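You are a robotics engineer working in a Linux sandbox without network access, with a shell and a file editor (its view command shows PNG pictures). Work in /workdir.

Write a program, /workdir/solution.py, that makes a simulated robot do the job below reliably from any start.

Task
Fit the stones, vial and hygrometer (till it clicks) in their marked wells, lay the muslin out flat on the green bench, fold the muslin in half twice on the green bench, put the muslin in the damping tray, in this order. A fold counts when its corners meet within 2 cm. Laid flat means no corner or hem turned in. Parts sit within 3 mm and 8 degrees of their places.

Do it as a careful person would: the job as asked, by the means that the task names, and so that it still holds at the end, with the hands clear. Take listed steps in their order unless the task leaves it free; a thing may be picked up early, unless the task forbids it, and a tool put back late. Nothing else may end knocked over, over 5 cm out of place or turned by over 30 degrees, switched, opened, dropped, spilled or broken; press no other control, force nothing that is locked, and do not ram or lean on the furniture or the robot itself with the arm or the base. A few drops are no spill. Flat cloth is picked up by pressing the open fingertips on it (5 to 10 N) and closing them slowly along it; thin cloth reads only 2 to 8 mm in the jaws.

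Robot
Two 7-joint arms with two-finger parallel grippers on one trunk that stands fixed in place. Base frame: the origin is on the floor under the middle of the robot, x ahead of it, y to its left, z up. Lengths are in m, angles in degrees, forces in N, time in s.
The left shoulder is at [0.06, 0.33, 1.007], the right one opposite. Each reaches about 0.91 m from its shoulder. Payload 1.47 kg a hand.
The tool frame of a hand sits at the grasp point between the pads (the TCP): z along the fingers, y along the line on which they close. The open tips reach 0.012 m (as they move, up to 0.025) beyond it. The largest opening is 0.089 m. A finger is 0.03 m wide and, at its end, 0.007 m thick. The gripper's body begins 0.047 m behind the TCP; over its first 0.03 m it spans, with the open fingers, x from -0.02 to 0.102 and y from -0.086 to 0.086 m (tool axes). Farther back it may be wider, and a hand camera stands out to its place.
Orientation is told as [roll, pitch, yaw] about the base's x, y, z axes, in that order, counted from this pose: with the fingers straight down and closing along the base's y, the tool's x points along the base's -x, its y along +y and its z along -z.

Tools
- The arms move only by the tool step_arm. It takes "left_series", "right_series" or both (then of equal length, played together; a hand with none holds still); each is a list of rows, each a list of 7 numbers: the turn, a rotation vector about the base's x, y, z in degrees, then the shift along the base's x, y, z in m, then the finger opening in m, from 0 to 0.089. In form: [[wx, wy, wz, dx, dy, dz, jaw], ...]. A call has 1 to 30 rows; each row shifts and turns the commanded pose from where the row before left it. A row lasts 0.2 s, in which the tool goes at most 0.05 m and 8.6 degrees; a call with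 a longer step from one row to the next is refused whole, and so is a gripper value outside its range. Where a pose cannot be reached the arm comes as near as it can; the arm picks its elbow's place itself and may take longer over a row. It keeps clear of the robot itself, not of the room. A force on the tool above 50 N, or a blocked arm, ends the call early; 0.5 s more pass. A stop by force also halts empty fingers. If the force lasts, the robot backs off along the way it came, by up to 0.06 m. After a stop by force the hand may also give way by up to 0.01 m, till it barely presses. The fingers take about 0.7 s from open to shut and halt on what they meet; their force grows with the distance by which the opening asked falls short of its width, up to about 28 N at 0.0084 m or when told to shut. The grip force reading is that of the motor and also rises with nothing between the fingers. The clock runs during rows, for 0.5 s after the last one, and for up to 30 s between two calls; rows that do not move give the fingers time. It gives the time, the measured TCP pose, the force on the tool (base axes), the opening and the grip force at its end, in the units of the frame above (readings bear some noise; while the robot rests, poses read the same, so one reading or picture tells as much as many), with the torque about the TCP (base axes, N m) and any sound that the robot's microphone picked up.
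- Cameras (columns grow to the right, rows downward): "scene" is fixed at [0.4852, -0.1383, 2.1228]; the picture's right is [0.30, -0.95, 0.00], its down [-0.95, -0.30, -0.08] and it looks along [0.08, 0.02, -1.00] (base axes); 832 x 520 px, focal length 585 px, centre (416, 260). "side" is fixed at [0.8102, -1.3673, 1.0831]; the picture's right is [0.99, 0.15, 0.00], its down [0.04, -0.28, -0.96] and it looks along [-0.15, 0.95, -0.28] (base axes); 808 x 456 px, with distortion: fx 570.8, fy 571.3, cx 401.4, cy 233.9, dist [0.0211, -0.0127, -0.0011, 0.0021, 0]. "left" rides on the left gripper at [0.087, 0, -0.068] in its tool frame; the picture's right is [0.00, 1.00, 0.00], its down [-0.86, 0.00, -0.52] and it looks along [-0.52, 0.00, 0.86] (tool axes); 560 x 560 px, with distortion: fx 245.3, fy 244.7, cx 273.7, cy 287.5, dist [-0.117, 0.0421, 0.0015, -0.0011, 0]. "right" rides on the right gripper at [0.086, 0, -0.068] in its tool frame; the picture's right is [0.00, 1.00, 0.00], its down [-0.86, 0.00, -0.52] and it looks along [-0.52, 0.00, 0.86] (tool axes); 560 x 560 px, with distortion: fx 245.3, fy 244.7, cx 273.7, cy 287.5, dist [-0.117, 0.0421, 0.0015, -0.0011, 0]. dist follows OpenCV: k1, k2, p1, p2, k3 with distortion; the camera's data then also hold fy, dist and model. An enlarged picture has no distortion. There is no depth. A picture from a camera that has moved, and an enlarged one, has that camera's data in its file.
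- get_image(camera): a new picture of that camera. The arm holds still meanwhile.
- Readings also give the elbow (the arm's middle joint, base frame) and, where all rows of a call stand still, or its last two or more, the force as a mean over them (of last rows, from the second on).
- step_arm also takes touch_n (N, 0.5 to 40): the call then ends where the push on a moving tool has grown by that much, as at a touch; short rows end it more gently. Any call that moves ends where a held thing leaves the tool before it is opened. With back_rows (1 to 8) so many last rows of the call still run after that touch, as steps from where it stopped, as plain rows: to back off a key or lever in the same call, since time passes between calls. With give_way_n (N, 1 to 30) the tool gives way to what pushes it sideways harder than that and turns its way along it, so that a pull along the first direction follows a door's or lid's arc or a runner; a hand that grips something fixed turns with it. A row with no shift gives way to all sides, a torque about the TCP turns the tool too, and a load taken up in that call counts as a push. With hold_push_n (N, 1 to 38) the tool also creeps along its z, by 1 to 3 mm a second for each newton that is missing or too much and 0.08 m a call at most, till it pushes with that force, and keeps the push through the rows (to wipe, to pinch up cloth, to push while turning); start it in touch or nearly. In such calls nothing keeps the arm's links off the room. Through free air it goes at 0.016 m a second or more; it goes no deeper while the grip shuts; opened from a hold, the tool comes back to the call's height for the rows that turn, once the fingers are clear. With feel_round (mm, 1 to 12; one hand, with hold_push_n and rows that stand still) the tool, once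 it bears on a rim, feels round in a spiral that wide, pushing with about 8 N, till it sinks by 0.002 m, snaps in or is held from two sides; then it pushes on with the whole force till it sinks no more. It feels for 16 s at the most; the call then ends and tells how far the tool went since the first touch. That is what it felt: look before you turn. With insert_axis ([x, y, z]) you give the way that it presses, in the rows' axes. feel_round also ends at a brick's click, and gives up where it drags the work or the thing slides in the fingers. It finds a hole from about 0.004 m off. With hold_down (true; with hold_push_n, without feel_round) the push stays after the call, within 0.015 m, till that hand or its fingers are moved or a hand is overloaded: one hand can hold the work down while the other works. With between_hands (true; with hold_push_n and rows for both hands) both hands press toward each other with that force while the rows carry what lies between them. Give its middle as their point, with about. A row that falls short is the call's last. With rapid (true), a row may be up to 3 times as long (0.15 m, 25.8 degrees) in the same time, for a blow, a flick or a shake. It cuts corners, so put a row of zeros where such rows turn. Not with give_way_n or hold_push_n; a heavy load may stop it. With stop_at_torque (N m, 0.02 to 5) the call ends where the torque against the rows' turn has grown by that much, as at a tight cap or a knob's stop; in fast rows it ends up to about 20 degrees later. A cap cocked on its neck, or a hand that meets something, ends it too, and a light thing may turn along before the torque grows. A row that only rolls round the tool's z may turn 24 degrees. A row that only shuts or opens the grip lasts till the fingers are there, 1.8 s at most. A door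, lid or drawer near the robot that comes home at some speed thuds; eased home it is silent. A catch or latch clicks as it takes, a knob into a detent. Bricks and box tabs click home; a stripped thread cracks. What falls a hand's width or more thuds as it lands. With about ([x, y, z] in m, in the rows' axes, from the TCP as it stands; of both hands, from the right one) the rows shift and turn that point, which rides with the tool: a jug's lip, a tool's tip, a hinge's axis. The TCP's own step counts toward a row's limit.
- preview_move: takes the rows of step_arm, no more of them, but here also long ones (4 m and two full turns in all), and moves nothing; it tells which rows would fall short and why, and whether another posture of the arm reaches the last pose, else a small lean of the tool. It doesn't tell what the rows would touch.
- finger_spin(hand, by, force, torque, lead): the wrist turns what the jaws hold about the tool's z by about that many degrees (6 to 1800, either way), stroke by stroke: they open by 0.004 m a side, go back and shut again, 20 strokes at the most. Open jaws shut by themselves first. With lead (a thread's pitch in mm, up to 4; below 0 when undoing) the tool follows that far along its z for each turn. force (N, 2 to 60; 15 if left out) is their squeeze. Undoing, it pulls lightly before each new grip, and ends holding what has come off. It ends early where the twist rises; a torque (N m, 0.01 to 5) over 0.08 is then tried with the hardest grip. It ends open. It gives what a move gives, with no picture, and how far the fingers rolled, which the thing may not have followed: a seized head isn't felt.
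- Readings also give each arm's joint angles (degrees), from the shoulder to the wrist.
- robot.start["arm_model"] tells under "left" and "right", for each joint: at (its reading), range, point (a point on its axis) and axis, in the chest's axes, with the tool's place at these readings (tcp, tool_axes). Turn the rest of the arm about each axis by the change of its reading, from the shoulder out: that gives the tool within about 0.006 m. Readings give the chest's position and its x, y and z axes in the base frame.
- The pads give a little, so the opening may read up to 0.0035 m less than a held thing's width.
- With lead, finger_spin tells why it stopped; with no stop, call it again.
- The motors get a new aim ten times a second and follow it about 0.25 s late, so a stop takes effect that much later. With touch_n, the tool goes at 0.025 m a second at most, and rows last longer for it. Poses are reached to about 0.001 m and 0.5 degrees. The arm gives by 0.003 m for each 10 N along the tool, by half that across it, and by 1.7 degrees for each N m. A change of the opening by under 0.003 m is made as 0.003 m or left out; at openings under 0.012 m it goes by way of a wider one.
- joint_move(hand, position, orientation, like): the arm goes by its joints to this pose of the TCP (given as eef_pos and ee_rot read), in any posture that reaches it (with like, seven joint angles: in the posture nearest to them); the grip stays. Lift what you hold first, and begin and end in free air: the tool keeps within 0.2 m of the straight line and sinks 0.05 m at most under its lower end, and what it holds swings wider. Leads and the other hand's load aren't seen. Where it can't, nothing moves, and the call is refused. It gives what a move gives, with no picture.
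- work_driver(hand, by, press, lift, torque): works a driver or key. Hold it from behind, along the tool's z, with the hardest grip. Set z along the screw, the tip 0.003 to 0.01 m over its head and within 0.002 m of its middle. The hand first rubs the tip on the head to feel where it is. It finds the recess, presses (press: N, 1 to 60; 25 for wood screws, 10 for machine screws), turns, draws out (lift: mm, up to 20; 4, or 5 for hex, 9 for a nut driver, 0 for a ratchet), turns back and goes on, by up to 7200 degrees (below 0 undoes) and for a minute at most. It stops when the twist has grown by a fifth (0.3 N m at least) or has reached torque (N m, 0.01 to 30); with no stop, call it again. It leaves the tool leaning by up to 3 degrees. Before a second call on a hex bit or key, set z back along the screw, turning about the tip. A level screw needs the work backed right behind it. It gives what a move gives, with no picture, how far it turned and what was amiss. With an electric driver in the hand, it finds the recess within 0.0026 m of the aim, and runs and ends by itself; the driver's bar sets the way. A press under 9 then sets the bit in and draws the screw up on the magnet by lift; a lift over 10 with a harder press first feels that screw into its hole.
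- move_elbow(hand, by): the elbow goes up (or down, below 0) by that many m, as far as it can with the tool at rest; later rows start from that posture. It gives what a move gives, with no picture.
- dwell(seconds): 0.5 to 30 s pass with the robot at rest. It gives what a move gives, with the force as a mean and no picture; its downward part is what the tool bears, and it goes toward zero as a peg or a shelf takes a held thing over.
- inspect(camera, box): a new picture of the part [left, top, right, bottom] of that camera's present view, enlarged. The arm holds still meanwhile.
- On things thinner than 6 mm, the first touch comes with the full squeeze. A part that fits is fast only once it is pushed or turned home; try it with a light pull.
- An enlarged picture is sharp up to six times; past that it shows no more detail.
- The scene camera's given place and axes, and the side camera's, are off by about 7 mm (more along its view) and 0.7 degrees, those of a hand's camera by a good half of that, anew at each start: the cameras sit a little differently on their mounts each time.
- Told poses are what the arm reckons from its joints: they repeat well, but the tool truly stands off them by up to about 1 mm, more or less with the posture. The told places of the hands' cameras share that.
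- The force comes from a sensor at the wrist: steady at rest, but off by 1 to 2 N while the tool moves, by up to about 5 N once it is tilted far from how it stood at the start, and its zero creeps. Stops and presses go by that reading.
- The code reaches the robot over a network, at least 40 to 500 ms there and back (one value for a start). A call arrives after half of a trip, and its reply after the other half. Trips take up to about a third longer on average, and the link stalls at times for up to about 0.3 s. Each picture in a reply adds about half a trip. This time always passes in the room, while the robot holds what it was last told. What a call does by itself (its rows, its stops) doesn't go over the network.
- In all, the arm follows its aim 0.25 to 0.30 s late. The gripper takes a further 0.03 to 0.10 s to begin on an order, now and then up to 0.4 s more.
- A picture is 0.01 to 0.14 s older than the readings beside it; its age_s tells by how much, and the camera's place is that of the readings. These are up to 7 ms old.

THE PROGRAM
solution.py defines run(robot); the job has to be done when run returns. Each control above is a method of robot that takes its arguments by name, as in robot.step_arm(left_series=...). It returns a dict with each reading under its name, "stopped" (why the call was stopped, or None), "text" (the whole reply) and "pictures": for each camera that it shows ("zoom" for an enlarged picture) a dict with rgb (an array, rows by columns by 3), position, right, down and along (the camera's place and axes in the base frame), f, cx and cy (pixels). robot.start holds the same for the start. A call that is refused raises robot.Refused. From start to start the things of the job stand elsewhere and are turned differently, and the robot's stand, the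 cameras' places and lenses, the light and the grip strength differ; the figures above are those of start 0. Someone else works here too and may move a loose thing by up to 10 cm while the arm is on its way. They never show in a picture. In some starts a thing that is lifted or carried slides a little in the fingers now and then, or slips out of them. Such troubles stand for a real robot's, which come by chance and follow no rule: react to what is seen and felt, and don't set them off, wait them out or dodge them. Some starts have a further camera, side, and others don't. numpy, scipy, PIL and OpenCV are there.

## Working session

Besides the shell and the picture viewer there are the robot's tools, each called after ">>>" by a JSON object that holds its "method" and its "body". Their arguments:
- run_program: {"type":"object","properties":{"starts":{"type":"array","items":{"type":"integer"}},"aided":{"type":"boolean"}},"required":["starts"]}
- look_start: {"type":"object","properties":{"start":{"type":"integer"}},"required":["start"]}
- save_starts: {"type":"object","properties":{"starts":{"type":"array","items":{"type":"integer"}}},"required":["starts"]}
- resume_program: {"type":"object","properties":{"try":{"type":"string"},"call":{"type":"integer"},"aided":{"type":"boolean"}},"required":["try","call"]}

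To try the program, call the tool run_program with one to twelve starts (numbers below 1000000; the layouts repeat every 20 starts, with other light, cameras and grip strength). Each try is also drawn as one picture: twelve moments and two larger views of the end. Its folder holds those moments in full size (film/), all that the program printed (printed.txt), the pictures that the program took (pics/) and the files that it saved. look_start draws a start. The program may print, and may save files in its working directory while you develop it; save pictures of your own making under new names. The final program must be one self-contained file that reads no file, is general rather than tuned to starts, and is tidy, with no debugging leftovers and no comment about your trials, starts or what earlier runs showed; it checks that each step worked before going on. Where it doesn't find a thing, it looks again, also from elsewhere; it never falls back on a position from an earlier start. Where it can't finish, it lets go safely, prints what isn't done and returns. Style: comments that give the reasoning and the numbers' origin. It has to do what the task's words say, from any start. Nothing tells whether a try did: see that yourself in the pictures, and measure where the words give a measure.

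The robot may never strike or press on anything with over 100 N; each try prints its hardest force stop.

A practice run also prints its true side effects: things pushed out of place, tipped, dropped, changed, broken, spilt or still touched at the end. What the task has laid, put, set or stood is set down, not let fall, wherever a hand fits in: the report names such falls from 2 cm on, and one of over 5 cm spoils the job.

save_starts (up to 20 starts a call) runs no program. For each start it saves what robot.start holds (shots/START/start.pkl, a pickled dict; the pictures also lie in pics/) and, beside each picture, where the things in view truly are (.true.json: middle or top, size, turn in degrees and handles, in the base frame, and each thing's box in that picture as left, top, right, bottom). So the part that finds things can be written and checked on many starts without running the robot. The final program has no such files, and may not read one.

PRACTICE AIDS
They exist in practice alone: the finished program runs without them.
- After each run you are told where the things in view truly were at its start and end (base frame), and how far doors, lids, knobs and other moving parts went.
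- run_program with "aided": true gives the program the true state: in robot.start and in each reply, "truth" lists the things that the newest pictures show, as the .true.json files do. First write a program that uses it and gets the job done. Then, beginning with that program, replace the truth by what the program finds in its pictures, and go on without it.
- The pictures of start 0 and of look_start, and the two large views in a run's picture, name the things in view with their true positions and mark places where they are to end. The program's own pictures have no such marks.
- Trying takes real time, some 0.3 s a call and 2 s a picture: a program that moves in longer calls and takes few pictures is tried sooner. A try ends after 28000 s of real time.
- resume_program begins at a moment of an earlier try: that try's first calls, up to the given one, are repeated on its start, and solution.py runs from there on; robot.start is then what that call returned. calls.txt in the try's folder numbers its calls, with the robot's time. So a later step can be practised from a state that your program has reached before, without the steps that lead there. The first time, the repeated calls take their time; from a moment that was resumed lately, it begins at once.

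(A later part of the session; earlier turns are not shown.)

```bash
cd /workdir; cat src/i_flatten.py src/j_fold.py
```

```text
# ---------------------------------------------------------------- laying the muslin out

def hem_pinch(hand, sheet, corner, way, inward):
    """Along the hem that runs from the corner that way, the fingers' edge flush with it and the outer
    pad 8 mm from the other hem. This pleat can be spread flat again, and tucks no hem under."""
    way = unit(way)
    inward = left_of(way) * np.sign(cross(way, inward))
    along, across = (sheet.outline - corner) @ way, (sheet.outline - corner) @ inward
    hem = np.median(np.r_[0, across[(abs(along - 0.033) < 0.02) & (abs(across) < 0.04)]])
    side = np.median(np.r_[0, along[(abs(across - hem - 0.016) < 0.008) & (abs(along) < 0.06)]])
    return Pinch(hand, corner + (side + 0.029) * way + (hem + 0.013) * inward, way, 0.042)


def hem_pinches(sheet, left, right):
    return [hem_pinch('left', sheet, left, right - left, sheet.centre - left),
            hem_pinch('right', sheet, right, left - right, sheet.centre - right)]


def tip_pinch(hand, sheet, tip, partner):
    """A clean corner is taken by the hem that leads toward the partner, any other tip across it."""
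    if tip.score > 0.45:
        return hem_pinch(hand, sheet, tip.p, *sorted(tip.hems, key=lambda hem: hem @ (tip.p - partner)))
    return Pinch(hand, tip.p + 0.043 * tip.inward, tip.inward, 0.05)


class Flattener:
    """Hung from two points and dragged onto the bench, the muslin shows its true corners at the
    trailing end. Once two neighbouring corners are held, it comes down flat."""

    def __init__(self, handler):
        self.handler, self.arms, self.random = handler, handler.arms, np.random.default_rng(0)

    def drag_out(self, sheet):
        """One hand lifts the muslin clear by a tip and drags it out aslant, into reach of both hands."""
        handler, arms = self.handler, self.arms
        tips = sorted(sheet.corners, key=lambda c: -c.score - self.random.normal(0, 0.15))
        options = [tip_pinch(hand, sheet, tip, sheet.centre) for hand in HANDS for tip in tips]
        options += [Pinch(hand, sheet.outline.mean(0), [0, 1], 0.04) for hand in HANDS]
        pinch = next((p for p in options if handler.arrange([p])), None)
        if pinch is None:
            raise Failed('the muslin is out of reach')
        if not handler.pinch([pinch], sheet):
            return
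        hand, held = pinch.hand, arms.cmd[pinch.hand]
        side = 1 if hand == 'left' else -1
        first = np.array([handler.near + 0.09, handler.middle - side * 0.17])
        last = np.array([handler.near + 0.34, handler.middle + side * 0.19])
        yaw = np.clip(held.yaw, azimuth(hand, last) + 60, azimuth(hand, last) + 300)
        top, end = Pose([*first, 1.22], yaw), Pose([*last, LET_GO_Z + 0.003], yaw)
        if (handler.carry([{hand: held.but(z=0.88)}, {hand: top}], rest=2)
                and handler.carry([{hand: end}], step=0.035)):
            handler.let_go(smooth=pinch.jaw < 0.045)
            handler.expected = (first + last) / 2

    def lay(self, pinches, sheet, on_hem, turn_over=False):
        """Hangs the muslin from both hands, draws it taut and lays it down."""
        handler, arms = self.handler, self.arms
        if not handler.pinch(pinches, sheet):
            return
        held = {hand: arms.cmd[hand] for hand in HANDS}
        line = held['left'].xy - held['right'].xy
        ahead = 1 if (cross(line, sheet.outline.mean(0) - held['right'].xy) > 0) != turn_over else -1
        turn = wrap(90 - heading(line))

        def station(xy, z, span, part=1.0):
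            # To be turned over, the held hem has to point upward, or it would lie folded back.
            half, lean = toward(heading(line) + part * turn) * span / 2, (35 * turn_over * part, 0)
            return {hand: leaned(hand, Pose([*(xy + side * half), z], held[hand].yaw + part * turn, lean), way=(1, 0))
                    for hand, side in zip(HANDS, (1, -1))}

        here, slack = np.array([0.5 + 0.1 * turn_over, handler.middle]), length(line) - 0.015
        between = (here + held['right'].xy + line / 2) / 2
        if not handler.carry([{hand: held[hand].but(z=0.85) for hand in HANDS},
                                       station(between, 0.99, slack, 0.5), station(here, 1.13, slack)]):
            return
        arms.go(station(here, 1.13, max(slack, min(0.42, handler.room - 0.04))), step=0.005, touch_n=2.5)
        span = length(arms.cmd['left'].xy - arms.cmd['right'].xy) - 0.006
        print('   span', round(span, 3), [arms.width(h) for h in HANDS])  #DEV
        # Held by a hem, the muslin hangs by its other side; the pleats take 0.1 m of the held one.
        touch = BENCH_Z - 0.004 + SIDES[int(span + 0.1 < SIDES.mean())]
        # The lower hem meets the bench on a shallow slope, so that it trails and no corner buckles
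        # under. The way is 0.43 m long, so that its end drags the whole cloth straight.
        start = np.array([0.30 if ahead > 0 else max(handler.near, 0.33) + 0.43, handler.middle])
        way = [(0, touch + 0.012), (0.13, touch - 0.018), (0.37, 0.80), (0.42, 0.778), (0.43, LET_GO_Z)]
        if turn_over:
            start[0], way = 0.81, [(0, touch + 0.012), (0.1, touch - 0.018), (0.32, 0.82), (0.37, 0.79)]
        if (handler.carry([station(start, 1.13, span)], rest=2)
                and handler.carry([station(start + [ahead * x, 0], z, span) for x, z in way], step=0.03)):
            strokes = {hand: np.array([ahead * 0.01, side * 0.015]) for hand, side in zip(HANDS, (1, -1))}
            handler.let_go(smooth=on_hem and not turn_over, then=strokes if on_hem and not turn_over else None)
            handler.expected = start + [ahead * 0.25, 0]
        note('flip' if turn_over else 'hem' if on_hem else 'rough', '>' if ahead > 0 else '<')  #DEV

    def best_pair(self, sheet):
        """The two pinches most likely to hold neighbouring corners, and whether they lie on one hem."""
        options = []
        for a, b in itertools.permutations(sheet.corners, 2):
            distance, way = length(b.p - a.p), unit(b.p - a.p)
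            inward = left_of(way) * np.sign(cross(way, sheet.centre - a.p))
            on_hem = (sheet.open > 0.55 and 0.27 < distance < 0.37
                      and min(a.inward @ unit(inward + way), b.inward @ unit(inward - way)) > 0.88)
            # Tips more than 0.4 m apart are the ends of a diagonal, and would only give a triangle.
            score = (a.score + b.score + 2 * a.score * b.score * np.exp(-((distance - 0.33) / 0.04) ** 2)
                     + 0.5 * on_hem - (distance > 0.4) + min(distance, 0.3) + self.random.normal(0, 0.05))
            if distance > 0.2 and way[1] < 0:
                pinches = (hem_pinches(sheet, a.p, b.p) if on_hem
                           else [tip_pinch('left', sheet, a, b.p), tip_pinch('right', sheet, b, a.p)])
                options.append((score, pinches, on_hem))
        options.sort(key=lambda option: -option[0])
        return next((option[1:] for option in options if self.handler.arrange(option[1])), None)

    def mend(self, sheet, turn_over):
        """Lays the nearly flat muslin anew, held by the near or the far hem. Holding a faulty corner
        draws its ridges out. A tip that is creased under can only be wiped out from above, so for
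        that the muslin is turned over, held by the sounder hem."""
        order = np.argsort(sheet.frame[:, 0])
        hems = sorted((order[:2], order[2:]), key=lambda ends: sheet.gaps[ends].max(), reverse=not turn_over)
        for ends in hems:
            pinches = hem_pinches(sheet, *sorted(sheet.frame[ends], key=lambda p: -p[1]))
            if self.handler.arrange(pinches):
                self.lay(pinches, sheet, True, turn_over)
                return True
        return False

    def wipe(self, sheet, anchor, inward):
        """One fingertip holds the cloth down at the anchor while the other skims outward, over the
        edge, and lays down what stands up. Tilted by 2 degrees, the hand presses on the first alone."""
        handler, arms = self.handler, self.arms
        for hand in HANDS if anchor[1] > handler.middle - 0.05 else HANDS[::-1]:
            pinch = Pinch(hand, anchor, inward, 0.0, lean=-1.0 * inward)
            if handler.arrange([pinch]):
                if handler.land([pinch], sheet, half=0.08):
                    pose = arms.cmd[hand]
                    path = [pose.but(jaw=jaw, xy=pose.xy - jaw / 2 * inward) for jaw in np.linspace(0.012, 0.08, 10)]
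                    arms.play({hand: [pose] * 2 + path}, hold_push_n=8)
                    arms.go({hand: handler.risen(hand, 0.82)}, step=0.02)
                return
        print('   NOWIPE', anchor)  #DEV

    def iron(self, sheet, index):
        corner = sheet.frame[index]
        hems = np.array([unit(sheet.frame[k] - corner) for k in (index - 1, index - 3)])
        tip = sheet.outline[np.argmin(length(sheet.outline - corner))]
        way = unit(np.maximum(hems @ (tip - corner), 0.001) @ hems)
        self.wipe(sheet, corner + 0.012 * hems.sum(0) + 0.058 * way, way)
        note('iron', '%s%s' % ('nf'[int(corner[0] > sheet.centre[0])], 'rl'[int(corner[1] > sheet.centre[1])]))  #DEV

    def run(self):
        """Works till the muslin lies flat, and returns it as seen then."""
        best, stalls, mended, ironed = 0.0, 0, 0, []
        for _ in range(ROUNDS):
            sheet = self.handler.look()
            # A tip that is tucked under leaves a gap of 10 mm or more.
            if sheet.flat_within(0.007 if mended < 2 else 0.009):
                return sheet
            if sheet.open > 0.92 and sheet.flat_within(0.036):
                todo = [k for k in np.argsort(-sheet.gaps) if sheet.gaps[k] > 0.007
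                        and sum(length(p - sheet.frame[k]) < 0.1 for p in ironed) < 2]
                if todo and sheet.dent < 0.013:
                    ironed.append(sheet.frame[todo[0]])
                    self.iron(sheet, todo[0])
                    continue
                mended, ironed = mended + 1, []
                if self.mend(sheet, turn_over=sheet.gaps.max() > 0.012 and sheet.dent < 0.013):
                    continue
            stalls = 0 if sheet.open > best + 0.04 else stalls + 1
            best, ironed = max(best, sheet.open), []
            pair = stalls < 3 and self.best_pair(sheet)
            if pair:
                self.lay(pair[0], sheet, pair[1])
            else:
                # Where laying gains nothing, one hand shakes the folds up anew.
                self.drag_out(sheet)
                note('one')  #DEV
                best, stalls = 0.0, 0
        raise Failed('the muslin would not lie flat')


# ---------------------------------------------------------------- folding the muslin

def middles_of(sheet):
    """The middles of the sheet's near, right, far and left side."""
    middles = (sheet.frame + np.roll(sheet.frame, -1, 0)) / 2
    return np.roll(middles, -np.argmin(middles[:, 0]), 0)


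class Folder:
    """The muslin is pinched at both ends of its middle line and lifted, so that the halves hang side
    by side with their corners together, and is then laid down doubled. No corner is touched."""

    def __init__(self, handler):
        self.handler, self.arms, self.place = handler, handler.arms, handler.place

    def drape(self, turn, end, ahead, way, over):
        """Lifts the held cloth to the height `over`, turns it and takes it along `ahead` to `end`.
        The way's stations are (distance from the end, height, backward lean of the fingers)."""
        held = {p.hand: self.arms.cmd[p.hand].but(lean=p.lean) for p in self.handler.holding}
        middle, start = np.mean([pose.xy for pose in held.values()], 0), end - way[0][0] * ahead

        def station(xy, z, angle=turn, lean=0):
            rotation = toward(np.array([angle, angle + 90]))
            return {hand: Pose([*(xy + (pose.xy - middle) @ rotation), z], pose.yaw + angle, pose.lean @ rotation - lean * ahead)
                    for hand, pose in held.items()}

        parts = np.linspace(0, 1, 2 + int(abs(turn) / 15))
        aloft = [station(middle + part * (start - middle), over, part * turn) for part in parts]
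        return (self.handler.carry(aloft + [station(start, way[0][1])], step=0.03, turn=6, rest=4)
                and self.handler.carry([station(end - back * ahead, z, lean=lean) for back, z, lean in way[1:]], step=0.025))

    def lay_doubled(self, hanging):
        """Lays the hanging halves down toward the robot. Their hems meet the bench on a slope of 1 in 6,
        so that they trail and no corner buckles under. At the end the fingers lean back by 25 degrees,
        for the fold to fall onto its side. Returns the folded sheet as seen then, or None."""
        handler, cmd, touch = self.handler, self.arms.cmd, BENCH_Z + hanging
        end, ahead = np.array([handler.near + 0.09, handler.middle]), np.array([-1.0, 0])
        way = [(0.33, touch + 0.01, 0), (0.15, touch - 0.02, 0), (0.035, BENCH_Z + 0.05, 25), (0, BENCH_Z + 0.034, 25)]
        if not self.drape(wrap(90 - heading(cmd['left'].xy - cmd['right'].xy)), end, ahead, way, touch + 0.045):
            return None
        for pinch in handler.holding:
            # The finger that lies on the fold is the one to move.
            pinch.draw, pinch.way = True, pinch.way * np.sign(pinch.way_now(cmd[pinch.hand]) @ ahead)
        handler.let_go()
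        handler.expected = end - hanging / 2 * ahead
        return handler.look()

    def take_sheet(self, sheet):
        """Pinches the middles of the side hems. Returns the length that will hang, or None."""
        near, right, far, left = middles_of(sheet)
        line = unit(left - right)
        pinches = [Pinch(hand, xy, left_of(line), 0.045, draw=False)
                   for hand, xy in zip(HANDS, (left - 0.018 * line, right + 0.018 * line))]
        if self.handler.arrange(pinches) and self.handler.pinch(pinches, sheet):
            return length(far - near) / 2

    def take_strip(self, strip):
        """On two loose layers the fingers may slide the top one alone. So the right hand first lifts
        the folded edge, which raises a ridge in both, and the left hand takes that ridge's open end.
        The hands lean apart, to make room for the right one's camera."""
        near, right, far, left = middles_of(strip)
        line = unit(far - near)
        first = Pinch('right', near + 0.022 * line, left_of(line), 0.045, draw=False, lean=20 * line)
        second = Pinch('left', far - 0.028 * line, left_of(line), 0.06, draw=False, lean=-15 * line)
        planned = first.middle.copy()
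        if not (self.handler.arrange([first]) and self.handler.arrange([second])):
            return None
        first.yaw = second.yaw = 180 + heading(line)
        if self.handler.pinch([first], strip, half=0.12):
            pose = self.arms.cmd['right']
            self.handler.carry([{'right': pose.but(xy=pose.xy - DRAG * line)}], step=0.01)
            second.middle += first.middle - planned - DRAG * line
            if self.handler.pinch([second], None, press=False):
                return length(left - right) / 2

    def halved(self, sheet, size):
        """Whether the sheet is the rectangle of this size. Layers that miss each other by 14 mm
        make it 7 mm wider; a layer that is turned under or rumpled makes it smaller or uneven."""
        excess = sheet.size.T - np.sort(size)
        print('   excess', (excess * 1e3).round().tolist())  #DEV
        return excess.max() < 0.03 and excess.min() > -0.03 and sheet.dent < 0.02

    def fold(self, sheet, take):
        """Returns the folded sheet, or None. A missed pinch is tried again while the sheet keeps its shape."""
        for _ in range(3):
            hanging = take(sheet)
            if hanging:
                return self.lay_doubled(hanging)
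            before, sheet = sheet, self.handler.look()
            if abs(sheet.size - before.size).max() > 0.01:
                return None
        return None

    def fold_twice(self, sheet):
        """Returns the muslin folded in four, or None if a fold didn't come out true."""
        near, right, far, left = middles_of(sheet)
        depth, width = SIDES if length(left - right) > length(far - near) else SIDES[::-1]
        note('fold1')  #DEV
        strip = self.fold(sheet, self.take_sheet)
        if strip is None or not self.halved(strip, [depth / 2, width]):
            return None
        note('fold2')  #DEV
        packet = self.fold(strip, self.take_strip)
        return packet if packet is not None and self.halved(packet, SIDES / 2) else None

    def way_to_bay(self, nose, tail):
        """Stations (place, height of the fingertips) for the packet's nose, in along the bay's diagonal
        that comes from the far left. Its side corners reach 0.12 m out and have to miss the vial."""
        tray = self.place.tray
        bay, vial = tray.xy(BAY_MIDDLE), tray.well(3)
        ahead = max(SQUARE @ tray.frame / 2 ** 0.5, key=lambda diagonal: diagonal @ toward(-120))
        beside = cross(ahead, vial - bay)
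        aside = -np.sign(beside) * left_of(ahead) * max(0.145 - abs(beside), 0) * ((vial - bay) @ ahead < 0)
        # The pinch lies 45 mm behind the nose, and the packet is to end in the bay's middle.
        end = length(tail - nose) / 2 - 0.04
        return [(bay + along * ahead + part * aside, height) for along, part, height in
                ((-0.37, 1, 0.06), (-0.1, 1, 0.06), (0.03, 0, 0.04), (end, -0.2, 0.022))]

    def stow(self, packet):
        """Takes the packet by its nose, the corner where the folds meet, and tows it over the bench and
        the rim into the bay. If it hung free, its layers would fan out."""
        handler, arms = self.handler, self.arms
        self.place.see_tray()
        for _ in range(3):
            nose, _, tail, _ = np.roll(packet.frame, -np.argmin(packet.frame.sum(1)), 0)
            back = unit(tail - nose)
            # The outer finger lands on the bench, 3 mm lower than the inner one, and so gathers all layers.
            pinch = Pinch('right', nose + 0.02 * back, back, 0.05, lean=4 * back)
            if not handler.arrange([pinch]):
                return False
            pinch.yaw = heading(back) + 90
            if handler.pinch([pinch], packet, 0.0022):
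                break
            packet = handler.look()
        else:
            return False
        pose, stations = arms.cmd['right'], []
        xy, height, rear = pose.xy, 0.06, pose.xy + 0.12 * back
        for goal, level in self.way_to_bay(nose, tail):
            for part in np.linspace(0, 1, 2 + int(length(goal - xy) / 0.03))[1:]:
                # The packet follows like a trailer 0.12 m long, and the hand turns with it.
                here = xy + part * (goal - xy)
                rear = here + 0.12 * unit(rear - here)
                z = BENCH_Z + tip_length(0) + height + part * (level - height)
                stations.append({'right': Pose([*here, z], pose.yaw + wrap(heading(rear - here) - heading(back)))})
            xy, height = goal, level
        if not handler.carry([{'right': pose.but(z=stations[0]['right'].z)}] + stations, step=0.016):
            return False
        pinch.floor = BAY_Z
        handler.let_go(smooth=True)
        handler.expected = self.place.tray.xy(BAY_MIDDLE)
        return True
```

```bash
cd /workdir; cat src/c_tray.py src/d_parts.py src/e_bench.py
```

```text
# ---------------------------------------------------------------- the tray

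# The tray's own measures, in its frame: u along the row of wells, v from the bay toward the wells.
TRAY_HALF = np.array([0.12, 0.165])
RIM_Z, STRIP_Z, BAY_Z = 0.76, 0.747, 0.737
WELL_U, WELL_V = (-0.096, -0.052, -0.008, 0.035, 0.088), 0.131     # STONE three times, WATER, METER
WELL_RADIUS = (0.0165, 0.0165, 0.0165, 0.0135, 0.0235)
LABEL_V, LABEL_HALF = 0.098, np.array([0.019, 0.007])
BAY_MIDDLE, BAY_HALF = np.array([0, -0.043]), 0.114
SQUARE = np.array([[-1.0, -1.0], [1, -1], [1, 1], [-1, 1]])


def strip_edges():
    """Points on the edges of the wells, the labels and the strip; normals toward the brighter side."""
    points, normals = [], []

    def line(a, b, count, normal):
        points.extend(np.linspace(a, b, count + 2)[1:-1])
        normals.extend([normal] * count)

    around = toward(np.arange(0, 360, 15))
    for u, radius in zip(WELL_U, WELL_RADIUS):
        points.extend([u, WELL_V] + radius * around)
        normals.extend(around)
        label = [u, LABEL_V] + LABEL_HALF * SQUARE
        for k, count in enumerate((7, 4, 7, 4)):
            line(label[k], label[(k + 1) % 4], count, toward(90 * k - 90))
    u, v = TRAY_HALF
    line([-u, v], [u, v], 24, [0, -1])
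    line([-u, 0.095], [-u, v], 8, [1, 0])
    line([u, 0.095], [u, v], 8, [-1, 0])
    return np.array(points), np.array(normals, float)


STRIP_POINTS, STRIP_NORMALS = strip_edges()


class Tray:
    """The tray's pose. `bleed` is how far bright areas spread over dark ones in the picture."""

    def __init__(self, x, y, yaw, bleed=0.0, z=STRIP_Z):
        self.centre, self.yaw, self.bleed, self.z = np.array([x, y]), yaw, bleed, z
        self.frame = toward(np.array([yaw, yaw + 90]))

    def xy(self, local):
        return self.centre + np.asarray(local, float) @ self.frame

    def well(self, index):
        return self.xy([WELL_U[index], WELL_V])

    def outline(self, margin=0.0):
        return self.xy((TRAY_HALF + margin) * SQUARE)

    def floor_at(self, xy):
        """Height of what a part stands on there."""
        u, v = self.frame @ (xy - self.centre)
        if abs(u) > TRAY_HALF[0] or abs(v) > TRAY_HALF[1]:
            return BENCH_Z
        return BAY_Z if v < BAY_MIDDLE[1] + BAY_HALF else STRIP_Z

    def edges_seen(self, view, span):
        """Searches across each edge of the strip for the steepest rise in red."""
        across = np.linspace(-span, span, 41)
        probes = self.xy(STRIP_POINTS[:, None] + STRIP_NORMALS[:, None] * across[:, None])
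        pixels = view.pixel(at_height(probes, self.z))
        red = sample(ndimage.gaussian_filter(view.rgb[..., 0].astype(float), 0.6), pixels)
        best = ndimage.gaussian_filter1d(red, max(1.0, 0.008 / span), axis=1, order=1).argmax(1)
        rows = np.arange(len(red))
        bright = red[:, -10:].mean(1)
        clear = (bright > 1.15 * red[:, :20].min(1)) & (bright > 0.5 * np.percentile(bright, 90))
        good = clear & (best > 2) & (best < 38) & view.holds(pixels).all(1)
        return np.flatnonzero(good), pixels[rows, best][good]

    def misfit(self, view, edges):
        which, pixels = edges
        local = (view.hit(pixels, self.z) - self.centre) @ self.frame.T
        return np.sum((local - STRIP_POINTS[which]) * STRIP_NORMALS[which], 1) + self.bleed

    def fitted(self, view, free_height=False):
        """This tray moved onto its edges in the view, or None if they aren't there."""
        tray = self
        for span in (0.005, 0.003, 0.002):
            edges = tray.edges_seen(view, span)
            if len(edges[0]) < 40:
                return None
            start = [*tray.centre, tray.yaw, 0.0] + [tray.z] * free_height
            fit = optimize.least_squares(lambda x: Tray(*x).misfit(view, edges), start, loss='cauchy',
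                                         f_scale=span / 5, x_scale=[1e-3, 1e-3, 0.5, 1e-3, 1e-3][:len(start)])
            tray = Tray(*fit.x)
        on_edge = abs(fit.fun) < 0.0007
        print('   fit', len(on_edge), on_edge.mean().round(2), (np.median(abs(fit.fun)) * 1e3).round(2))  #DEV
        return tray if on_edge.sum() >= 40 and on_edge.mean() > 0.7 else None


def spot_tray(view):
    """Searches the whole view for the row of five blue labels on a pale tray. Good to about 3 mm."""
    plan, stencil = Map(view.hit([view.centre[0], 190], STRIP_Z), 0.6, 0.003), Map((0, 0), 0.24, 0.003)
    warm, yellow, shown = plan.tints(view, STRIP_Z, 0.6)
    # Against the bench the tray's tints are +0.20 and -0.11, the labels' about -0.05 and -0.55.
    bluish = (np.clip((-yellow - warm - 0.05) / 0.35, 0, 1) * shown).astype(np.float32)
    pale = (np.clip((warm - 0.06) / 0.08, 0, 1) * shown).astype(np.float32)

    def contrast(feature, inner, outer):
        outer = outer & ~inner
        kernel = (inner / inner.sum() - outer / outer.sum()).astype(np.float32)
        return cv2.filter2D(feature, -1, kernel, borderType=cv2.BORDER_CONSTANT)

    def best_at(yaw):
        tray = Tray(0, 0, yaw)
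        labels = np.any([stencil.region(tray.xy([u, LABEL_V] + (LABEL_HALF - 0.0015) * SQUARE)) for u in WELL_U], 0)
        strip = stencil.region(tray.xy([0, LABEL_V] + [0.12, 0.02] * SQUARE))
        body = stencil.region(tray.outline()) & ~labels
        score = contrast(bluish, labels, strip) + 0.5 * contrast(pale, body, stencil.region(tray.outline(0.03)))
        row, column = np.unravel_index(score.argmax(), score.shape)
        return score.max(), Tray(*plan.xy([column, row]), yaw)

    rough = max(map(best_at, range(0, 360, 6)), key=lambda found: found[0])[1]
    score, tray = max(map(best_at, rough.yaw + np.arange(-4, 4.1)), key=lambda found: found[0])
    print('   spot', round(float(score), 2))  #DEV
    return tray if score > 0.5 else None


def mount_by_tray(views, trays, mount):
    """The camera mount that makes all views agree on one tray. Returns mount, tray and misfit."""
    x = np.r_[mount, trays[0].centre, trays[0].yaw, 0.0]
    for _ in range(2):
        edges = [tray.edges_seen(view, 0.002) for view, tray in zip(views, trays)]

        def misfits(x):
            found = [Tray(*x[6:]).misfit(view.mounted(x[:6]), e) for view, e in zip(views, edges)]
            # A weak pull toward the fingers' estimate holds what the views leave open.
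            return np.concatenate(found + [(x[:6] - mount) * [0.2, 0.2, 0.2, 0.06, 0.06, 0.06]])

        fit = optimize.least_squares(misfits, x, loss='soft_l1', f_scale=0.0003, x_scale=[1e-3] * 8 + [0.1, 1e-3])
        x = fit.x
        views, trays = [view.mounted(x[:6]) for view in views], [Tray(*x[6:])] * len(views)
    return x[:6], trays[0], np.percentile(abs(fit.fun), 70)


# ---------------------------------------------------------------- stones, vial and hygrometer

class Part:
    """A round part. It is found by a coloured cylinder: the stone itself, the vial's cap, the
    hygrometer's brass case. `band` is that cylinder's radius and its lower and upper height.
    The fingertips go down to `grip` above its foot."""

    def __init__(self, name, diameter, height, grip, band, colour, arc=180):
        self.name, self.diameter, self.height, self.grip = name, diameter, height, grip
        self.band, self.colour, self.arc = band, colour, arc

    def sightings(self, view, centre, half, floor):
        """Each blob of the part's colour as (place, misfit), taken to stand upright on the floor."""
        radius, low, high = self.band
        plan = Map(centre, half, half / 250)
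        warm, yellow, shown = plan.tints(view, floor + high, shade=1.7)
        coloured = (self.colour(warm, yellow) & shown).astype(np.uint8)
        shrink = (view.at[2] - floor - high) / (view.at[2] - floor - low)
        found = []
        for outline in plan.outlines(cv2.morphologyEx(coloured, cv2.MORPH_CLOSE, np.ones((5, 5), np.uint8))):
            if not 0.3 < area(hull(outline)) / (np.pi * radius ** 2) < 4:
                continue
            ways = toward(heading(view.at[:2] - outline.mean(0)) + np.linspace(-self.arc, self.arc, 37))
            reach = (outline @ ways.T).max(0)

            def misfit(x):
                foot = view.cast([*x[:2], floor + low], floor + high)
                bleed = x[2] * (self.arc == 180)       # only a whole outline tells how far the colour bleeds
                return np.maximum(ways @ x[:2] + radius, ways @ foot + radius * shrink) + bleed - reach

            fit = optimize.least_squares(misfit, [*outline.mean(0), 0], loss='soft_l1', f_scale=0.0005, x_scale=1e-3)
            found.append((fit.x[:2], np.percentile(abs(fit.fun), 80) + max(abs(fit.x[2]) - 0.001, 0), fit.x[2]))
        return found


# The colour limits lie halfway between the tray's tints and the part's. The hygrometer's thin far
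# rim fades in bright light and the pads mirror its sides, so only the arc facing the camera is used.
STONE = Part('stone', 0.032, 0.024, 0.013, (0.0155, 0, 0.024), lambda w, y: (w > 0.42) & (w > y + 0.2))
VIAL = Part('vial', 0.026, 0.074, 0.034, (0.0095, 0.06, 0.074), lambda w, y: y < -0.3)
HYGROMETER = Part('hygrometer', 0.046, 0.022, 0.011, (0.0225, 0, 0.022),
                  lambda w, y: (y > 0.15) & (w > 0.15) & (w < y + 0.25), arc=60)


# ---------------------------------------------------------------- the workplace

class Workplace:
    """What all steps share: the arms, the cameras, and where the bench and the tray are."""

    def __init__(self, robot):
        self.arms = Arms(robot)
        self.eyes = Eyes(self.arms)
        self.bench = self.tray = None

    def survey(self):
        """Each camera looks down on its half of the bench from three places."""
        arms, eyes = self.arms, self.eyes
        views = {hand: [eyes.look(hand)] for hand in HANDS}
        arms.go({hand: arms.cmd[hand].but(xy=SHOULDER[hand][:2] + [0.38, 0], z=1.1, jaw=OPEN) for hand in HANDS})
        for x, y, turn in ((0.42, 0.36, 110), (0.58, 0.33, 180)):
            goals = {}
            for hand, side in zip(HANDS, (1, -1)):
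                target = np.array([x, side * y, BENCH_Z])
                goals[hand] = eyes.pose_to_see(hand, target + [0, 0, 0.55], target, 180 + side * (turn - 180))
            arms.go(goals)
            for hand in HANDS:
                views[hand].append(eyes.look(hand))
        plan = Map((0.65, -0.15), 0.9, 0.004)
        green = np.zeros((plan.size, plan.size), bool)
        for hand in HANDS:
            eyes.mount_by_fingers(hand, views[hand])
            views[hand] = [view.mounted(eyes.mount[hand]) for view in views[hand]]
            for view in views[hand]:
                warm, yellow, shown = plan.tints(view, BENCH_Z)
                green |= shown & (abs(warm) < 0.09) & (abs(yellow) < 0.12)
        green = cv2.morphologyEx(green.astype(np.uint8), cv2.MORPH_OPEN, np.ones((7, 7), np.uint8))
        self.bench = hull(plan.outlines(green)[0])
        cv2.imwrite('bench.png', np.hstack([cv2.polylines(plan.draw(v, BENCH_Z)[0], [plan.cells(self.bench).astype(np.int32)], True, (255, 0, 0)) for h in HANDS for v in views[h][1:]])[..., ::-1])  #DEV
        self.tray = next(filter(None, map(spot_tray, views['right'][::-1] + views['left'][::-1])), None)
        if self.tray is None:
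            raise Failed('the tray was not found')

    def view_from(self, hand, camera, target, yaw=None):
        """Takes the camera there, well above everything on the bench, and looks."""
        pose, now = self.eyes.pose_to_see(hand, camera, target, yaw), self.arms.cmd[hand]
        self.arms.go({hand: [now.but(z=max(now.z, min(pose.z, 0.88))), pose]})
        return self.eyes.look(hand)

    def track_tray(self, view):
        """Updates the tray's place from the view. Returns whether it shows the tray."""
        tray = self.tray.fitted(view)
        if tray is None:
            tray = spot_tray(view)
            tray = tray and tray.fitted(view)
        self.tray = tray or self.tray
        return tray is not None

    def tray_views(self):
        """Views of the tray and what lies round it, from one side after another."""
        for u, v, height in ((0, 0.08, 0.3), (0, -0.12, 0.32), (0.1, 0.1, 0.48), (-0.1, -0.1, 0.48)):
            target = np.array([*self.tray.xy([u, v]), STRIP_Z])
            yaw = self.arms.wrist_yaw('right', target, self.tray.yaw)
            view = self.view_from('right', target + [0, 0, height], target, yaw)
            if self.track_tray(view):
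                yield view

    def see_tray(self):
        view = next(self.tray_views(), None)
        if view is None:
            raise Failed('the tray was not found')
        return view

    def calibrate(self):
        """The wells leave half a millimetre of play, so the right camera's mount is measured on
        the strip: from several heights, sides and yaws, which tell its shifts from its tilts."""
        hand = 'right'
        for _ in range(3):
            views, trays = [], []
            middle = np.array([*self.tray.xy([0, 0.12]), STRIP_Z])
            yaw = self.arms.wrist_yaw(hand, middle, self.tray.yaw)
            spin = 1 if yaw - azimuth(hand, middle) < 180 else -1
            for u, v, height, turn in ((0, 0, 0.32, 150), (0, 0, 0.2, 90), (0.08, 0.03, 0.2, 0), (-0.08, 0.03, 0.2, 0)):
                target = middle + [*np.array([u, v]) @ self.tray.frame, 0]
                view = self.view_from(hand, target + [0, 0, height], target, yaw + spin * turn)
                tray = spot_tray(view)
                tray = tray and tray.fitted(view, free_height=True)
                if tray:
                    views.append(view)
                    trays.append(tray)
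            if len(views) >= 3:
                mount, tray, misfit = mount_by_tray(views, trays, self.eyes.mount[hand])
                print('mount', len(views), (mount[:3] * 1e3).round(1), np.degrees(mount[3:]).round(2), round(misfit * 1e3, 2), tray.centre.round(4), round(tray.yaw, 1))  #DEV
                if misfit < 0.0008:
                    self.eyes.mount[hand], self.tray = mount, tray
                    return
            self.see_tray()
        raise Failed('the wells could not be measured')
```

```bash
cd /workdir; cat src/f_fit.py; cat dev/report.py dev/log.py dev/x_common.py dev/y_common.py; cat dev/seq.py dev/rows.py
```

```text
class Fitter:
    """Puts the parts in their wells with the right hand. The fingers close across the row of
    wells, where no neighbour is in their way. A well's floor is level with the bay's."""

    def __init__(self, place):
        self.place, self.arms, self.eyes = place, place.arms, place.eyes

    def move(self, goals, **options):
        return self.arms.go({'right': goals}, **options)

    def tell(self, tag, part):  #DEV
        print(part.name, tag, 't', self.arms.reply['time'], 'w', self.arms.width('right'))  #DEV

    def holds(self, part):
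        return self.arms.width('right') > part.diameter - 0.008 > self.arms.cmd['right'].jaw

    def find(self, part, well):
        """Where the next such part stands. One in or by this well comes first; earlier wells are done."""
        for view in self.place.tray_views():
            tray = self.place.tray
            for view in (self.eyes.zoom('right', at_height(tray.centre, BAY_Z), 0.19), view):
                found = []
                for floor in (BAY_Z, BENCH_Z):
                    for xy, misfit, bias in part.sightings(view, tray.centre, 0.3, floor):
                        on_bench = tray.floor_at(xy) == BENCH_Z
                        if floor == BAY_Z: print('   seen', part.name, np.round(tray.frame @ (xy - tray.centre), 4), round(misfit * 1e3, 1), round(bias * 1e3, 1))  #DEV
                        done = any(length(xy - tray.well(k)) < 0.012 for k in range(well))
                        near = depth_in(self.place.bench, xy) > 0 and depth_in(tray.outline(), xy) > -0.13
                        if misfit < 0.004 and on_bench == (floor == BENCH_Z) and near and not done:
                            found.append(xy)
                if found:
                    return min(found, key=lambda xy: length(xy - tray.well(well)))
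        raise Failed(f'no upright {part.name} was found')

    def close_look(self, part, xy, floor, limit):
        """The part's place from an enlarged picture, if it stands within the limit of xy."""
        view = self.eyes.zoom('right', at_height(xy, floor + np.mean(part.band[1:])), 0.045)
        seen = part.sightings(view, xy, 0.055, floor)
        print('   near', [((((s[0] - xy) @ toward(self.arms.cmd['right'].yaw + np.array([0, 90])).T) * 1e3).round(1).tolist(), round(float(s[1]) * 1e3, 1), round(float(s[2]) * 1e3, 1)) for s in seen][:2])  #DEV
        return next((s[0] for s in seen if s[1] < 0.004 and length(s[0] - xy) < limit), None)

    def hover(self, part, xy, floor, well):
        jaw = part.diameter + 0.018
        yaw = self.arms.wrist_yaw('right', [xy, self.place.tray.well(well)], self.place.tray.yaw)
        pose = Pose([*xy, max(floor + part.height + 0.012 + tip_length(jaw), 0.8)], yaw, jaw=jaw)
        self.move([pose.but(z=np.clip(self.arms.cmd['right'].z, pose.z, 0.88)), pose])

    def grip(self, part, xy, floor):
        """Lowers the open fingers round the part and shuts them. Returns whether they hold it."""
        self.arms.settle('right', xy)
        pose = self.arms.cmd['right'].but(z=floor + part.grip + tip_length(part.diameter))
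        if self.move(pose, step=0.005, touch_n=4):
            return False
        self.move(pose.but(jaw=part.diameter + 0.004))
        self.move(pose.but(jaw=part.diameter - 0.012), rest=1)
        self.tell('gripped', part)  #DEV
        return self.holds(part)

    def pick(self, part, xy, well):
        """Grips the part. Returns the middle of its foot in the tool's axes, or None if it has gone."""
        arms, floor = self.arms, self.place.tray.floor_at(xy)
        self.hover(part, xy, floor, well)
        xy = self.close_look(part, xy, floor, 0.015)
        if xy is None or not self.grip(part, xy, floor):
            return None
        # The part and later the well are seen from the same side and distance, so that what is
        # left of the camera's error is the same for both.
        xy = self.close_look(part, arms.pose('right').xy, floor, 0.006)
        return None if xy is None else (at_height(xy, floor) - arms.pose('right').p) @ arms.axes('right')

    def carry(self, xy, foot):
        """Takes the part over xy, low enough that it would stay upright if it slipped."""
        over = self.arms.cmd['right'].but(z=RIM_Z + 0.008 + foot[2])
        return self.move(over, step=0.02) or self.move(over.but(xy=xy), step=0.03)

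    def insert(self, part, well, foot):
        """Lowers the held part into the well. Returns whether it sank in."""
        arms, place = self.arms, self.place
        for _ in range(3):
            target = place.tray.well(well)
            if self.carry(target, foot) or not self.holds(part):
                print('LOST', part.name)  #DEV
                return False
            self.tell('over', part)  #DEV
            place.track_tray(self.eyes.look('right'))
            if length(place.tray.well(well) - target) < 0.005:
                break
        over = STRIP_Z + 0.002 + foot[2]
        if self.move(arms.cmd['right'].but(z=over + 0.002), step=0.005, touch_n=4):
            return False
        place.tray = place.tray.fitted(self.eyes.look('right')) or place.tray
        print('   well moved', ((place.tray.well(well) - target) * 1e3).round(1))  #DEV
        # The well has 0.5 mm of play, and the aim is good to about 1 mm. Each miss makes the places
        # round it less likely. A part that is pressed hard on the rim or dragged over it tips
        # between the pads, so it is lowered slowly and lifted again for each new try.
        places = Map(place.tray.well(well), 0.003, 0.0001).places.reshape(-1, 2)
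        chance = np.exp(-(length(places - place.tray.well(well)) / 0.0014) ** 2)
        for _ in range(20):
            self.move(arms.cmd['right'].but(z=over))
            arms.settle('right', places[np.argmax(chance)], foot)
            m0, f0 = np.array(arms.reply['right_moment']), arms.force('right')  #DEV
            if not arms.touch_down('right', over - 0.005, force=2.5, step=0.0005):
                arms.touch_down('right', BAY_Z - 0.004 + foot[2], force=4, step=0.002)
            touched = arms.point('right', foot)
            F = toward(arms.cmd['right'].yaw + np.array([0, 90])).T  #DEV
            self.tell('touch %.4f %s' % (touched[2], ((touched[:2] - place.tray.well(well)) @ F * 1e3).round(1)), part)  #DEV
            print('   lever', (left_of(np.array(arms.reply['right_moment'] - m0)[:2]) @ F).round(3), (arms.force('right') - f0).round(1))  #DEV
            if not self.holds(part) or touched[2] > STRIP_Z + 0.0015:
                return False
            # A part that has slid down in the fingers meets the floor early, but still below the rim.
            if touched[2] < STRIP_Z - 0.0035:
                return True
            chance *= 1 - 0.8 * np.exp(-(length(places - touched[:2]) / 0.0008) ** 2)
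        return False

    def put_back(self, part, xy, foot):
        """A part that has shifted in the fingers rights itself when it is stood in the bay again."""
        if self.holds(part) and not self.carry(xy, foot):
            self.arms.touch_down('right', BAY_Z - 0.01 + foot[2], force=3, step=0.003)

    def let_go(self, part):
        pose = self.arms.pose('right').but(jaw=part.diameter + 0.014)
        self.move(pose, rest=2)
        self.move(pose.but(z=max(pose.z, STRIP_Z + part.height + 0.035)), step=0.02)

    def press_home(self, part, well):
        """Presses on the part with the shut fingertips; their height tells whether it is seated."""
        arms = self.arms
        seated = BAY_Z + part.height + tip_length(0)
        pose = arms.cmd['right'].but(xy=self.place.tray.well(well), z=seated + 0.02, jaw=0)
        self.move([pose.but(z=max(pose.z, arms.cmd['right'].z)), pose], rest=2)
        arms.touch_down('right', seated - 0.006, force=4, step=0.002)
        self.tell('top %.4f' % (arms.pose('right').z - seated), part)  #DEV
        home = abs(arms.pose('right').z - seated) < 0.003
        if home and part is HYGROMETER:
            for push in (18, 25, 32):
                if 'snap' not in arms.heard:
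                    arms.play({'right': [arms.cmd['right']] * 6}, hold_push_n=push)
                    print('push', push, 'snap' in arms.heard)  #DEV
            home = 'snap' in arms.heard
        self.move(pose)
        return home

    def fit(self, part, well):
        place = self.place
        for _ in range(8):
            self.arms.heard = ''
            xy = self.find(part, well)
            foot = self.pick(part, xy, well) if length(xy - place.tray.well(well)) > 0.003 else None
            if length(xy - place.tray.well(well)) <= 0.003 or foot is not None and self.insert(part, well, foot):
                self.let_go(part)
                if self.press_home(part, well):
                    return
                # It lies askew on the well's rim, and is taken out again.
                self.hover(part, place.tray.well(well), STRIP_Z, well)
                self.grip(part, place.tray.well(well), BAY_Z + 0.005)
                foot = np.array([0, 0, part.grip + tip_length(part.diameter) + 0.003])
            if foot is not None:
                self.put_back(part, place.tray.xy([0, 0.03]), foot)
            self.let_go(part)
            print('RETRY', part.name)  #DEV
        raise Failed(f'the {part.name} would not go into its well')

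    def run(self):
        for well, part in enumerate((STONE, STONE, STONE, VIAL, HYGROMETER)):
            self.fit(part, well)

PLANS, NOTES = [], []
def note(*a):
    NOTES.append(''.join(a))
def report(handler, v, sheet, z=None):
    T = [t for t in handler.eyes.truth or [] if t['name'] == 'muslin']; t = T[0] if T else {}
    tag = ' '.join(NOTES); NOTES.clear(); z = z or CLOTH_Z
    plan = Map(sheet.centre, 0.24, 0.001); im = plan.draw(v, z)[0]
    C = np.array(t.get('own_corners', np.zeros((0, 3))))
    for p in C: cv2.circle(im, tuple(map(int, plan.cells(v.cast(p, z)))), 3, (0, 0, 255), -1)
    im = np.ascontiguousarray(im[::-1])
    for c in sheet.corners:
        if c.score > 0.1:
            u = plan.cells(c.p).astype(int); cv2.putText(im, '%.1f' % c.score, (int(u[0]) - 12, int(480 - u[1]) - 6), 0, 0.6, (255, 0, 0), 2)
    cv2.putText(im, '%s a%.2f' % (tag, sheet.open), (5, 26), 0, 0.9, (255, 255, 0), 2)
    PLANS.append(cv2.resize(im, (375, 375), interpolation=cv2.INTER_AREA))
    S = PLANS + [PLANS[0] * 0] * (-len(PLANS) % 4)
    cv2.imwrite('plans.png', np.vstack([np.hstack(S[i:i + 4]) for i in range(0, len(S), 4)])[..., ::-1])
    mm = lambda a: (np.asarray(a) * 1e3).round().astype(int).tolist()
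    order = np.argsort((np.arctan2(*(sheet.frame - sheet.centre).T[::-1]) + np.pi))
    pairs = mm(sorted(length(a - b) for a, b in itertools.combinations(C, 2))) if len(C) else ''
    print('LOOK', len(PLANS), tag, 't%.0f' % handler.arms.reply['time'], 'a%.2f' % sheet.open, t.get('lies_open'), 'size', mm(sheet.size.ravel()), 'gaps', mm(sheet.gaps[order]), 'dent', mm(sheet.dent), 'true', pairs)
    pic = dict(v.picture); pic.pop('rgb')
    keep('look%d' % len(PLANS), dict(view=v.__dict__ | dict(tool=v.tool.__dict__, picture=pic), truth=t, outline=sheet.outline, tag=tag))

LAYOUTS = np.array([[0.473, -0.455], [0.417, -0.452], [0.374, -0.443], [0.383, -0.423], [0.398, -0.531], [0.411, -0.387], [0.469, -0.233], [0.39, -0.42], [0.374, -0.465], [0.467, -0.307], [0.421, -0.522], [0.342, -0.477], [0.431, -0.475], [0.435, -0.273], [0.369, -0.479], [0.499, -0.283], [0.413, -0.336], [0.5, -0.389], [0.449, -0.397], [0.474, -0.303]])
def layout(place): return int(np.argmin(length(LAYOUTS - place.tray.centre)))
import pickle, builtins
_LOG = open('log.txt', 'w')
def print(*a, **k):
    builtins.print(*a, file=_LOG, flush=True)
def keep(name, obj):
    pickle.dump(obj, open(name + '.pkl', 'wb'))

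def truth_of(place, name='muslin', cams=('scene', 'left', 'right')):
    for cam in cams:
        T = [t for t in place.arms.robot.get_image(camera=cam).get('truth', []) if t['name'] == name]
        if T: return T[0]

def quick_setup(robot):
    """skips survey and calibration; bench and tray from the truth"""
    place = Workplace(robot); arms, eyes = place.arms, place.eyes
    T = {}
    for c in ('scene', 'left', 'right'):
        for t in robot.get_image(camera=c)['truth']: T.setdefault(t['name'], t)
    x, y, _ = T['green bench']['top']
    place.bench = np.array([[x - .39, y - .59], [x + .39, y - .59], [x + .39, y + .36], [x + .16, y + .59], [x - .39, y + .59]])
    tr = T['damping tray']; place.tray = Tray(*tr['centre'][:2], tr['yaw'])
    arms.go({hand: arms.cmd[hand].but(z=max(0.95, arms.cmd[hand].z), jaw=OPEN) for hand in HANDS})
    arms.go({hand: Pose([0.42, s * 0.27, 1.05], 180, jaw=OPEN) for hand, s in zip(HANDS, (1, -1))})
    for h in HANDS: eyes.mount_by_fingers(h, [eyes.look(h)])
    return place

SHOTS = []
def shot(place, hand, tag, half=0.055, point=None):
    arms = place.arms
    point = arms.point(hand, np.array([0, 0, 0.015])) if point is None else point
    v = place.eyes.zoom(hand, point, half)
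    im = cv2.resize(v.rgb, (250, 250), interpolation=cv2.INTER_AREA)
    cv2.putText(im, tag, (3, 14), 0, 0.5, (255, 255, 0), 1)
    SHOTS.append(im); return v
def sheet_out(name, cols):
    S = SHOTS + [SHOTS[0] * 0] * (-len(SHOTS) % cols)
    cv2.imwrite(name + '.png', np.vstack([np.hstack(S[i:i + cols]) for i in range(0, len(S), cols)])[..., ::-1])

def hem_at(place, hand, p, into, span=0.03):
    v = place.eyes.zoom(hand, at_height(p, CLOTH_Z), 0.06)
    plan = Map(p, 0.06, 0.0005); m = cloth_mask(place, plan, v)
    t = np.arange(-span, span, 0.0005)
    vals = sample(m.astype(float), plan.cells(p + t[:, None] * into))
    return p + t[np.argmax(vals > 0.5)] * into

def joints(arms): print('   J', arms.reply['left_joint angles'], arms.reply['right_joint angles'])

LAYOUTS = np.array([[0.473, -0.455], [0.417, -0.452], [0.374, -0.443], [0.383, -0.423], [0.398, -0.531], [0.411, -0.387], [0.469, -0.233], [0.39, -0.42], [0.374, -0.465], [0.467, -0.307], [0.421, -0.522], [0.342, -0.477], [0.431, -0.475], [0.435, -0.273], [0.369, -0.479], [0.499, -0.283], [0.413, -0.336], [0.5, -0.389], [0.449, -0.397], [0.474, -0.303]])
def layout(place): return int(np.argmin(length(LAYOUTS - place.tray.centre)))

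def corners(place, tag):
    t = truth_of(place, cams=('right', 'left', 'scene'))
    C = np.array(t['own_corners']); mm = lambda a: (np.asarray(a) * 1e3).round().astype(int).tolist()
    print('TRUE', tag, mm(C), 'sides', mm(length(C - np.roll(C, -1, 0))), 'top', t.get('top_z'), [place.arms.width(h) for h in HANDS])

VIEWS = []
def snap(place, cam, tag, box=None):
    robot = place.arms.robot
    r = robot.get_image(camera=cam) if box is None else robot.inspect(camera=cam, box=box)
    im = cv2.resize(r['pictures'][cam if box is None else 'zoom']['rgb'], (375, 375), interpolation=cv2.INTER_AREA)
    cv2.putText(im, tag, (3, 20), 0, 0.7, (255, 255, 0), 2); VIEWS.append(im)
    S = VIEWS + [im * 0] * (-len(VIEWS) % 4)
    cv2.imwrite('views.png', np.vstack([np.hstack(S[i:i + 4]) for i in range(0, len(S), 4)])[..., ::-1])

def resumed(robot):
    place = quick_setup(robot); handler = Handler(place)
    handler.expected = np.array(truth_of(place)['centre'][:2])
    return place, handler

def finish(place, handler, folder, packet):
    print('stow', folder.stow(packet)); note('tray')
    handler.look_at('right', place.tray.centre)
    v = place.eyes.zoom('right', at_height(place.tray.centre, BAY_Z), 0.24)
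    report(handler, v, Sheet(evenly(evenly(place.tray.xy(BAY_MIDDLE + BAY_HALF * SQUARE).repeat(20, 0)))), BAY_Z)
import sys,re,glob
for f in sorted(glob.glob(sys.argv[1]+'/log.txt')):
    out=[]
    for l in open(f):
        m=re.match(r'LOOK (\d+) (.*?) ?t\d+ a([\d.]+) .*gaps \[(.*?)\] dent (\d+) true (.*)',l)
        if m:
            n,tag,a,g,d,t=m.groups()
            s='%s:%s %s'%(n,tag,a)
            if float(a)>0.9: s+=' g%s d%s'%(g.replace(', ','/'),d)
            if 'fold1' in tag: s+=' T%s'%eval(t or '[]')[:2]
            if 'fold2' in tag or 'tray' in tag: s+=' T%s'%t
            out.append(s)
        m=re.match(r'   widths (\[.*?\])',l)
        if m and (min(eval(m.group(1)))<0.0014 or len(sys.argv)>2): out.append('w'+'/'.join('%.1f'%(w*1e3) for w in eval(m.group(1))))
        if 'LOST' in l: out.append('LOST(%s)'%('short' if 'short' in l else 'left' if 'left the' in l else l.strip()[5:40]))
        elif l.startswith('   STOP'): out.append('STOP(%s)'%('short' if 'short' in l else l.strip()[-90:-50]))
        if re.match(r'\S*(Error|Failed)',l): out.append(l.strip())
        if l.startswith('RETRY'): out.append(l.strip())
    print('==',f.split('start')[1].split('/')[0],' | '.join(out))
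import sys, cv2, numpy as np
# rows.py out size cols plans.png... : each run starts a new row
out, size, cols = sys.argv[1], int(sys.argv[2]), int(sys.argv[3]); R=[]
for f in sys.argv[4:]:
    f, _, sl = f.partition('@')
    im=cv2.imread(f)
    if im is None: continue
    T=[im[i:i+375,j:j+375] for i in range(0,im.shape[0],375) for j in range(0,1500,375)]
    T=[cv2.resize(t,(size,size),interpolation=cv2.INTER_AREA) for t in T if t.any()]
    for k, t in enumerate(T): cv2.putText(t, '%s:%d' % (f.split('start')[1].split('/')[0], k + 1), (3, size - 5), 0, 0.4, (255, 255, 255), 1)
    if sl: T = eval('T[%s]' % sl)
    R += [T[i:i+cols] for i in range(0, len(T), cols)]
cv2.imwrite(out,np.vstack([np.hstack(r+[r[0]*0]*(cols-len(r))) for r in R]))
```

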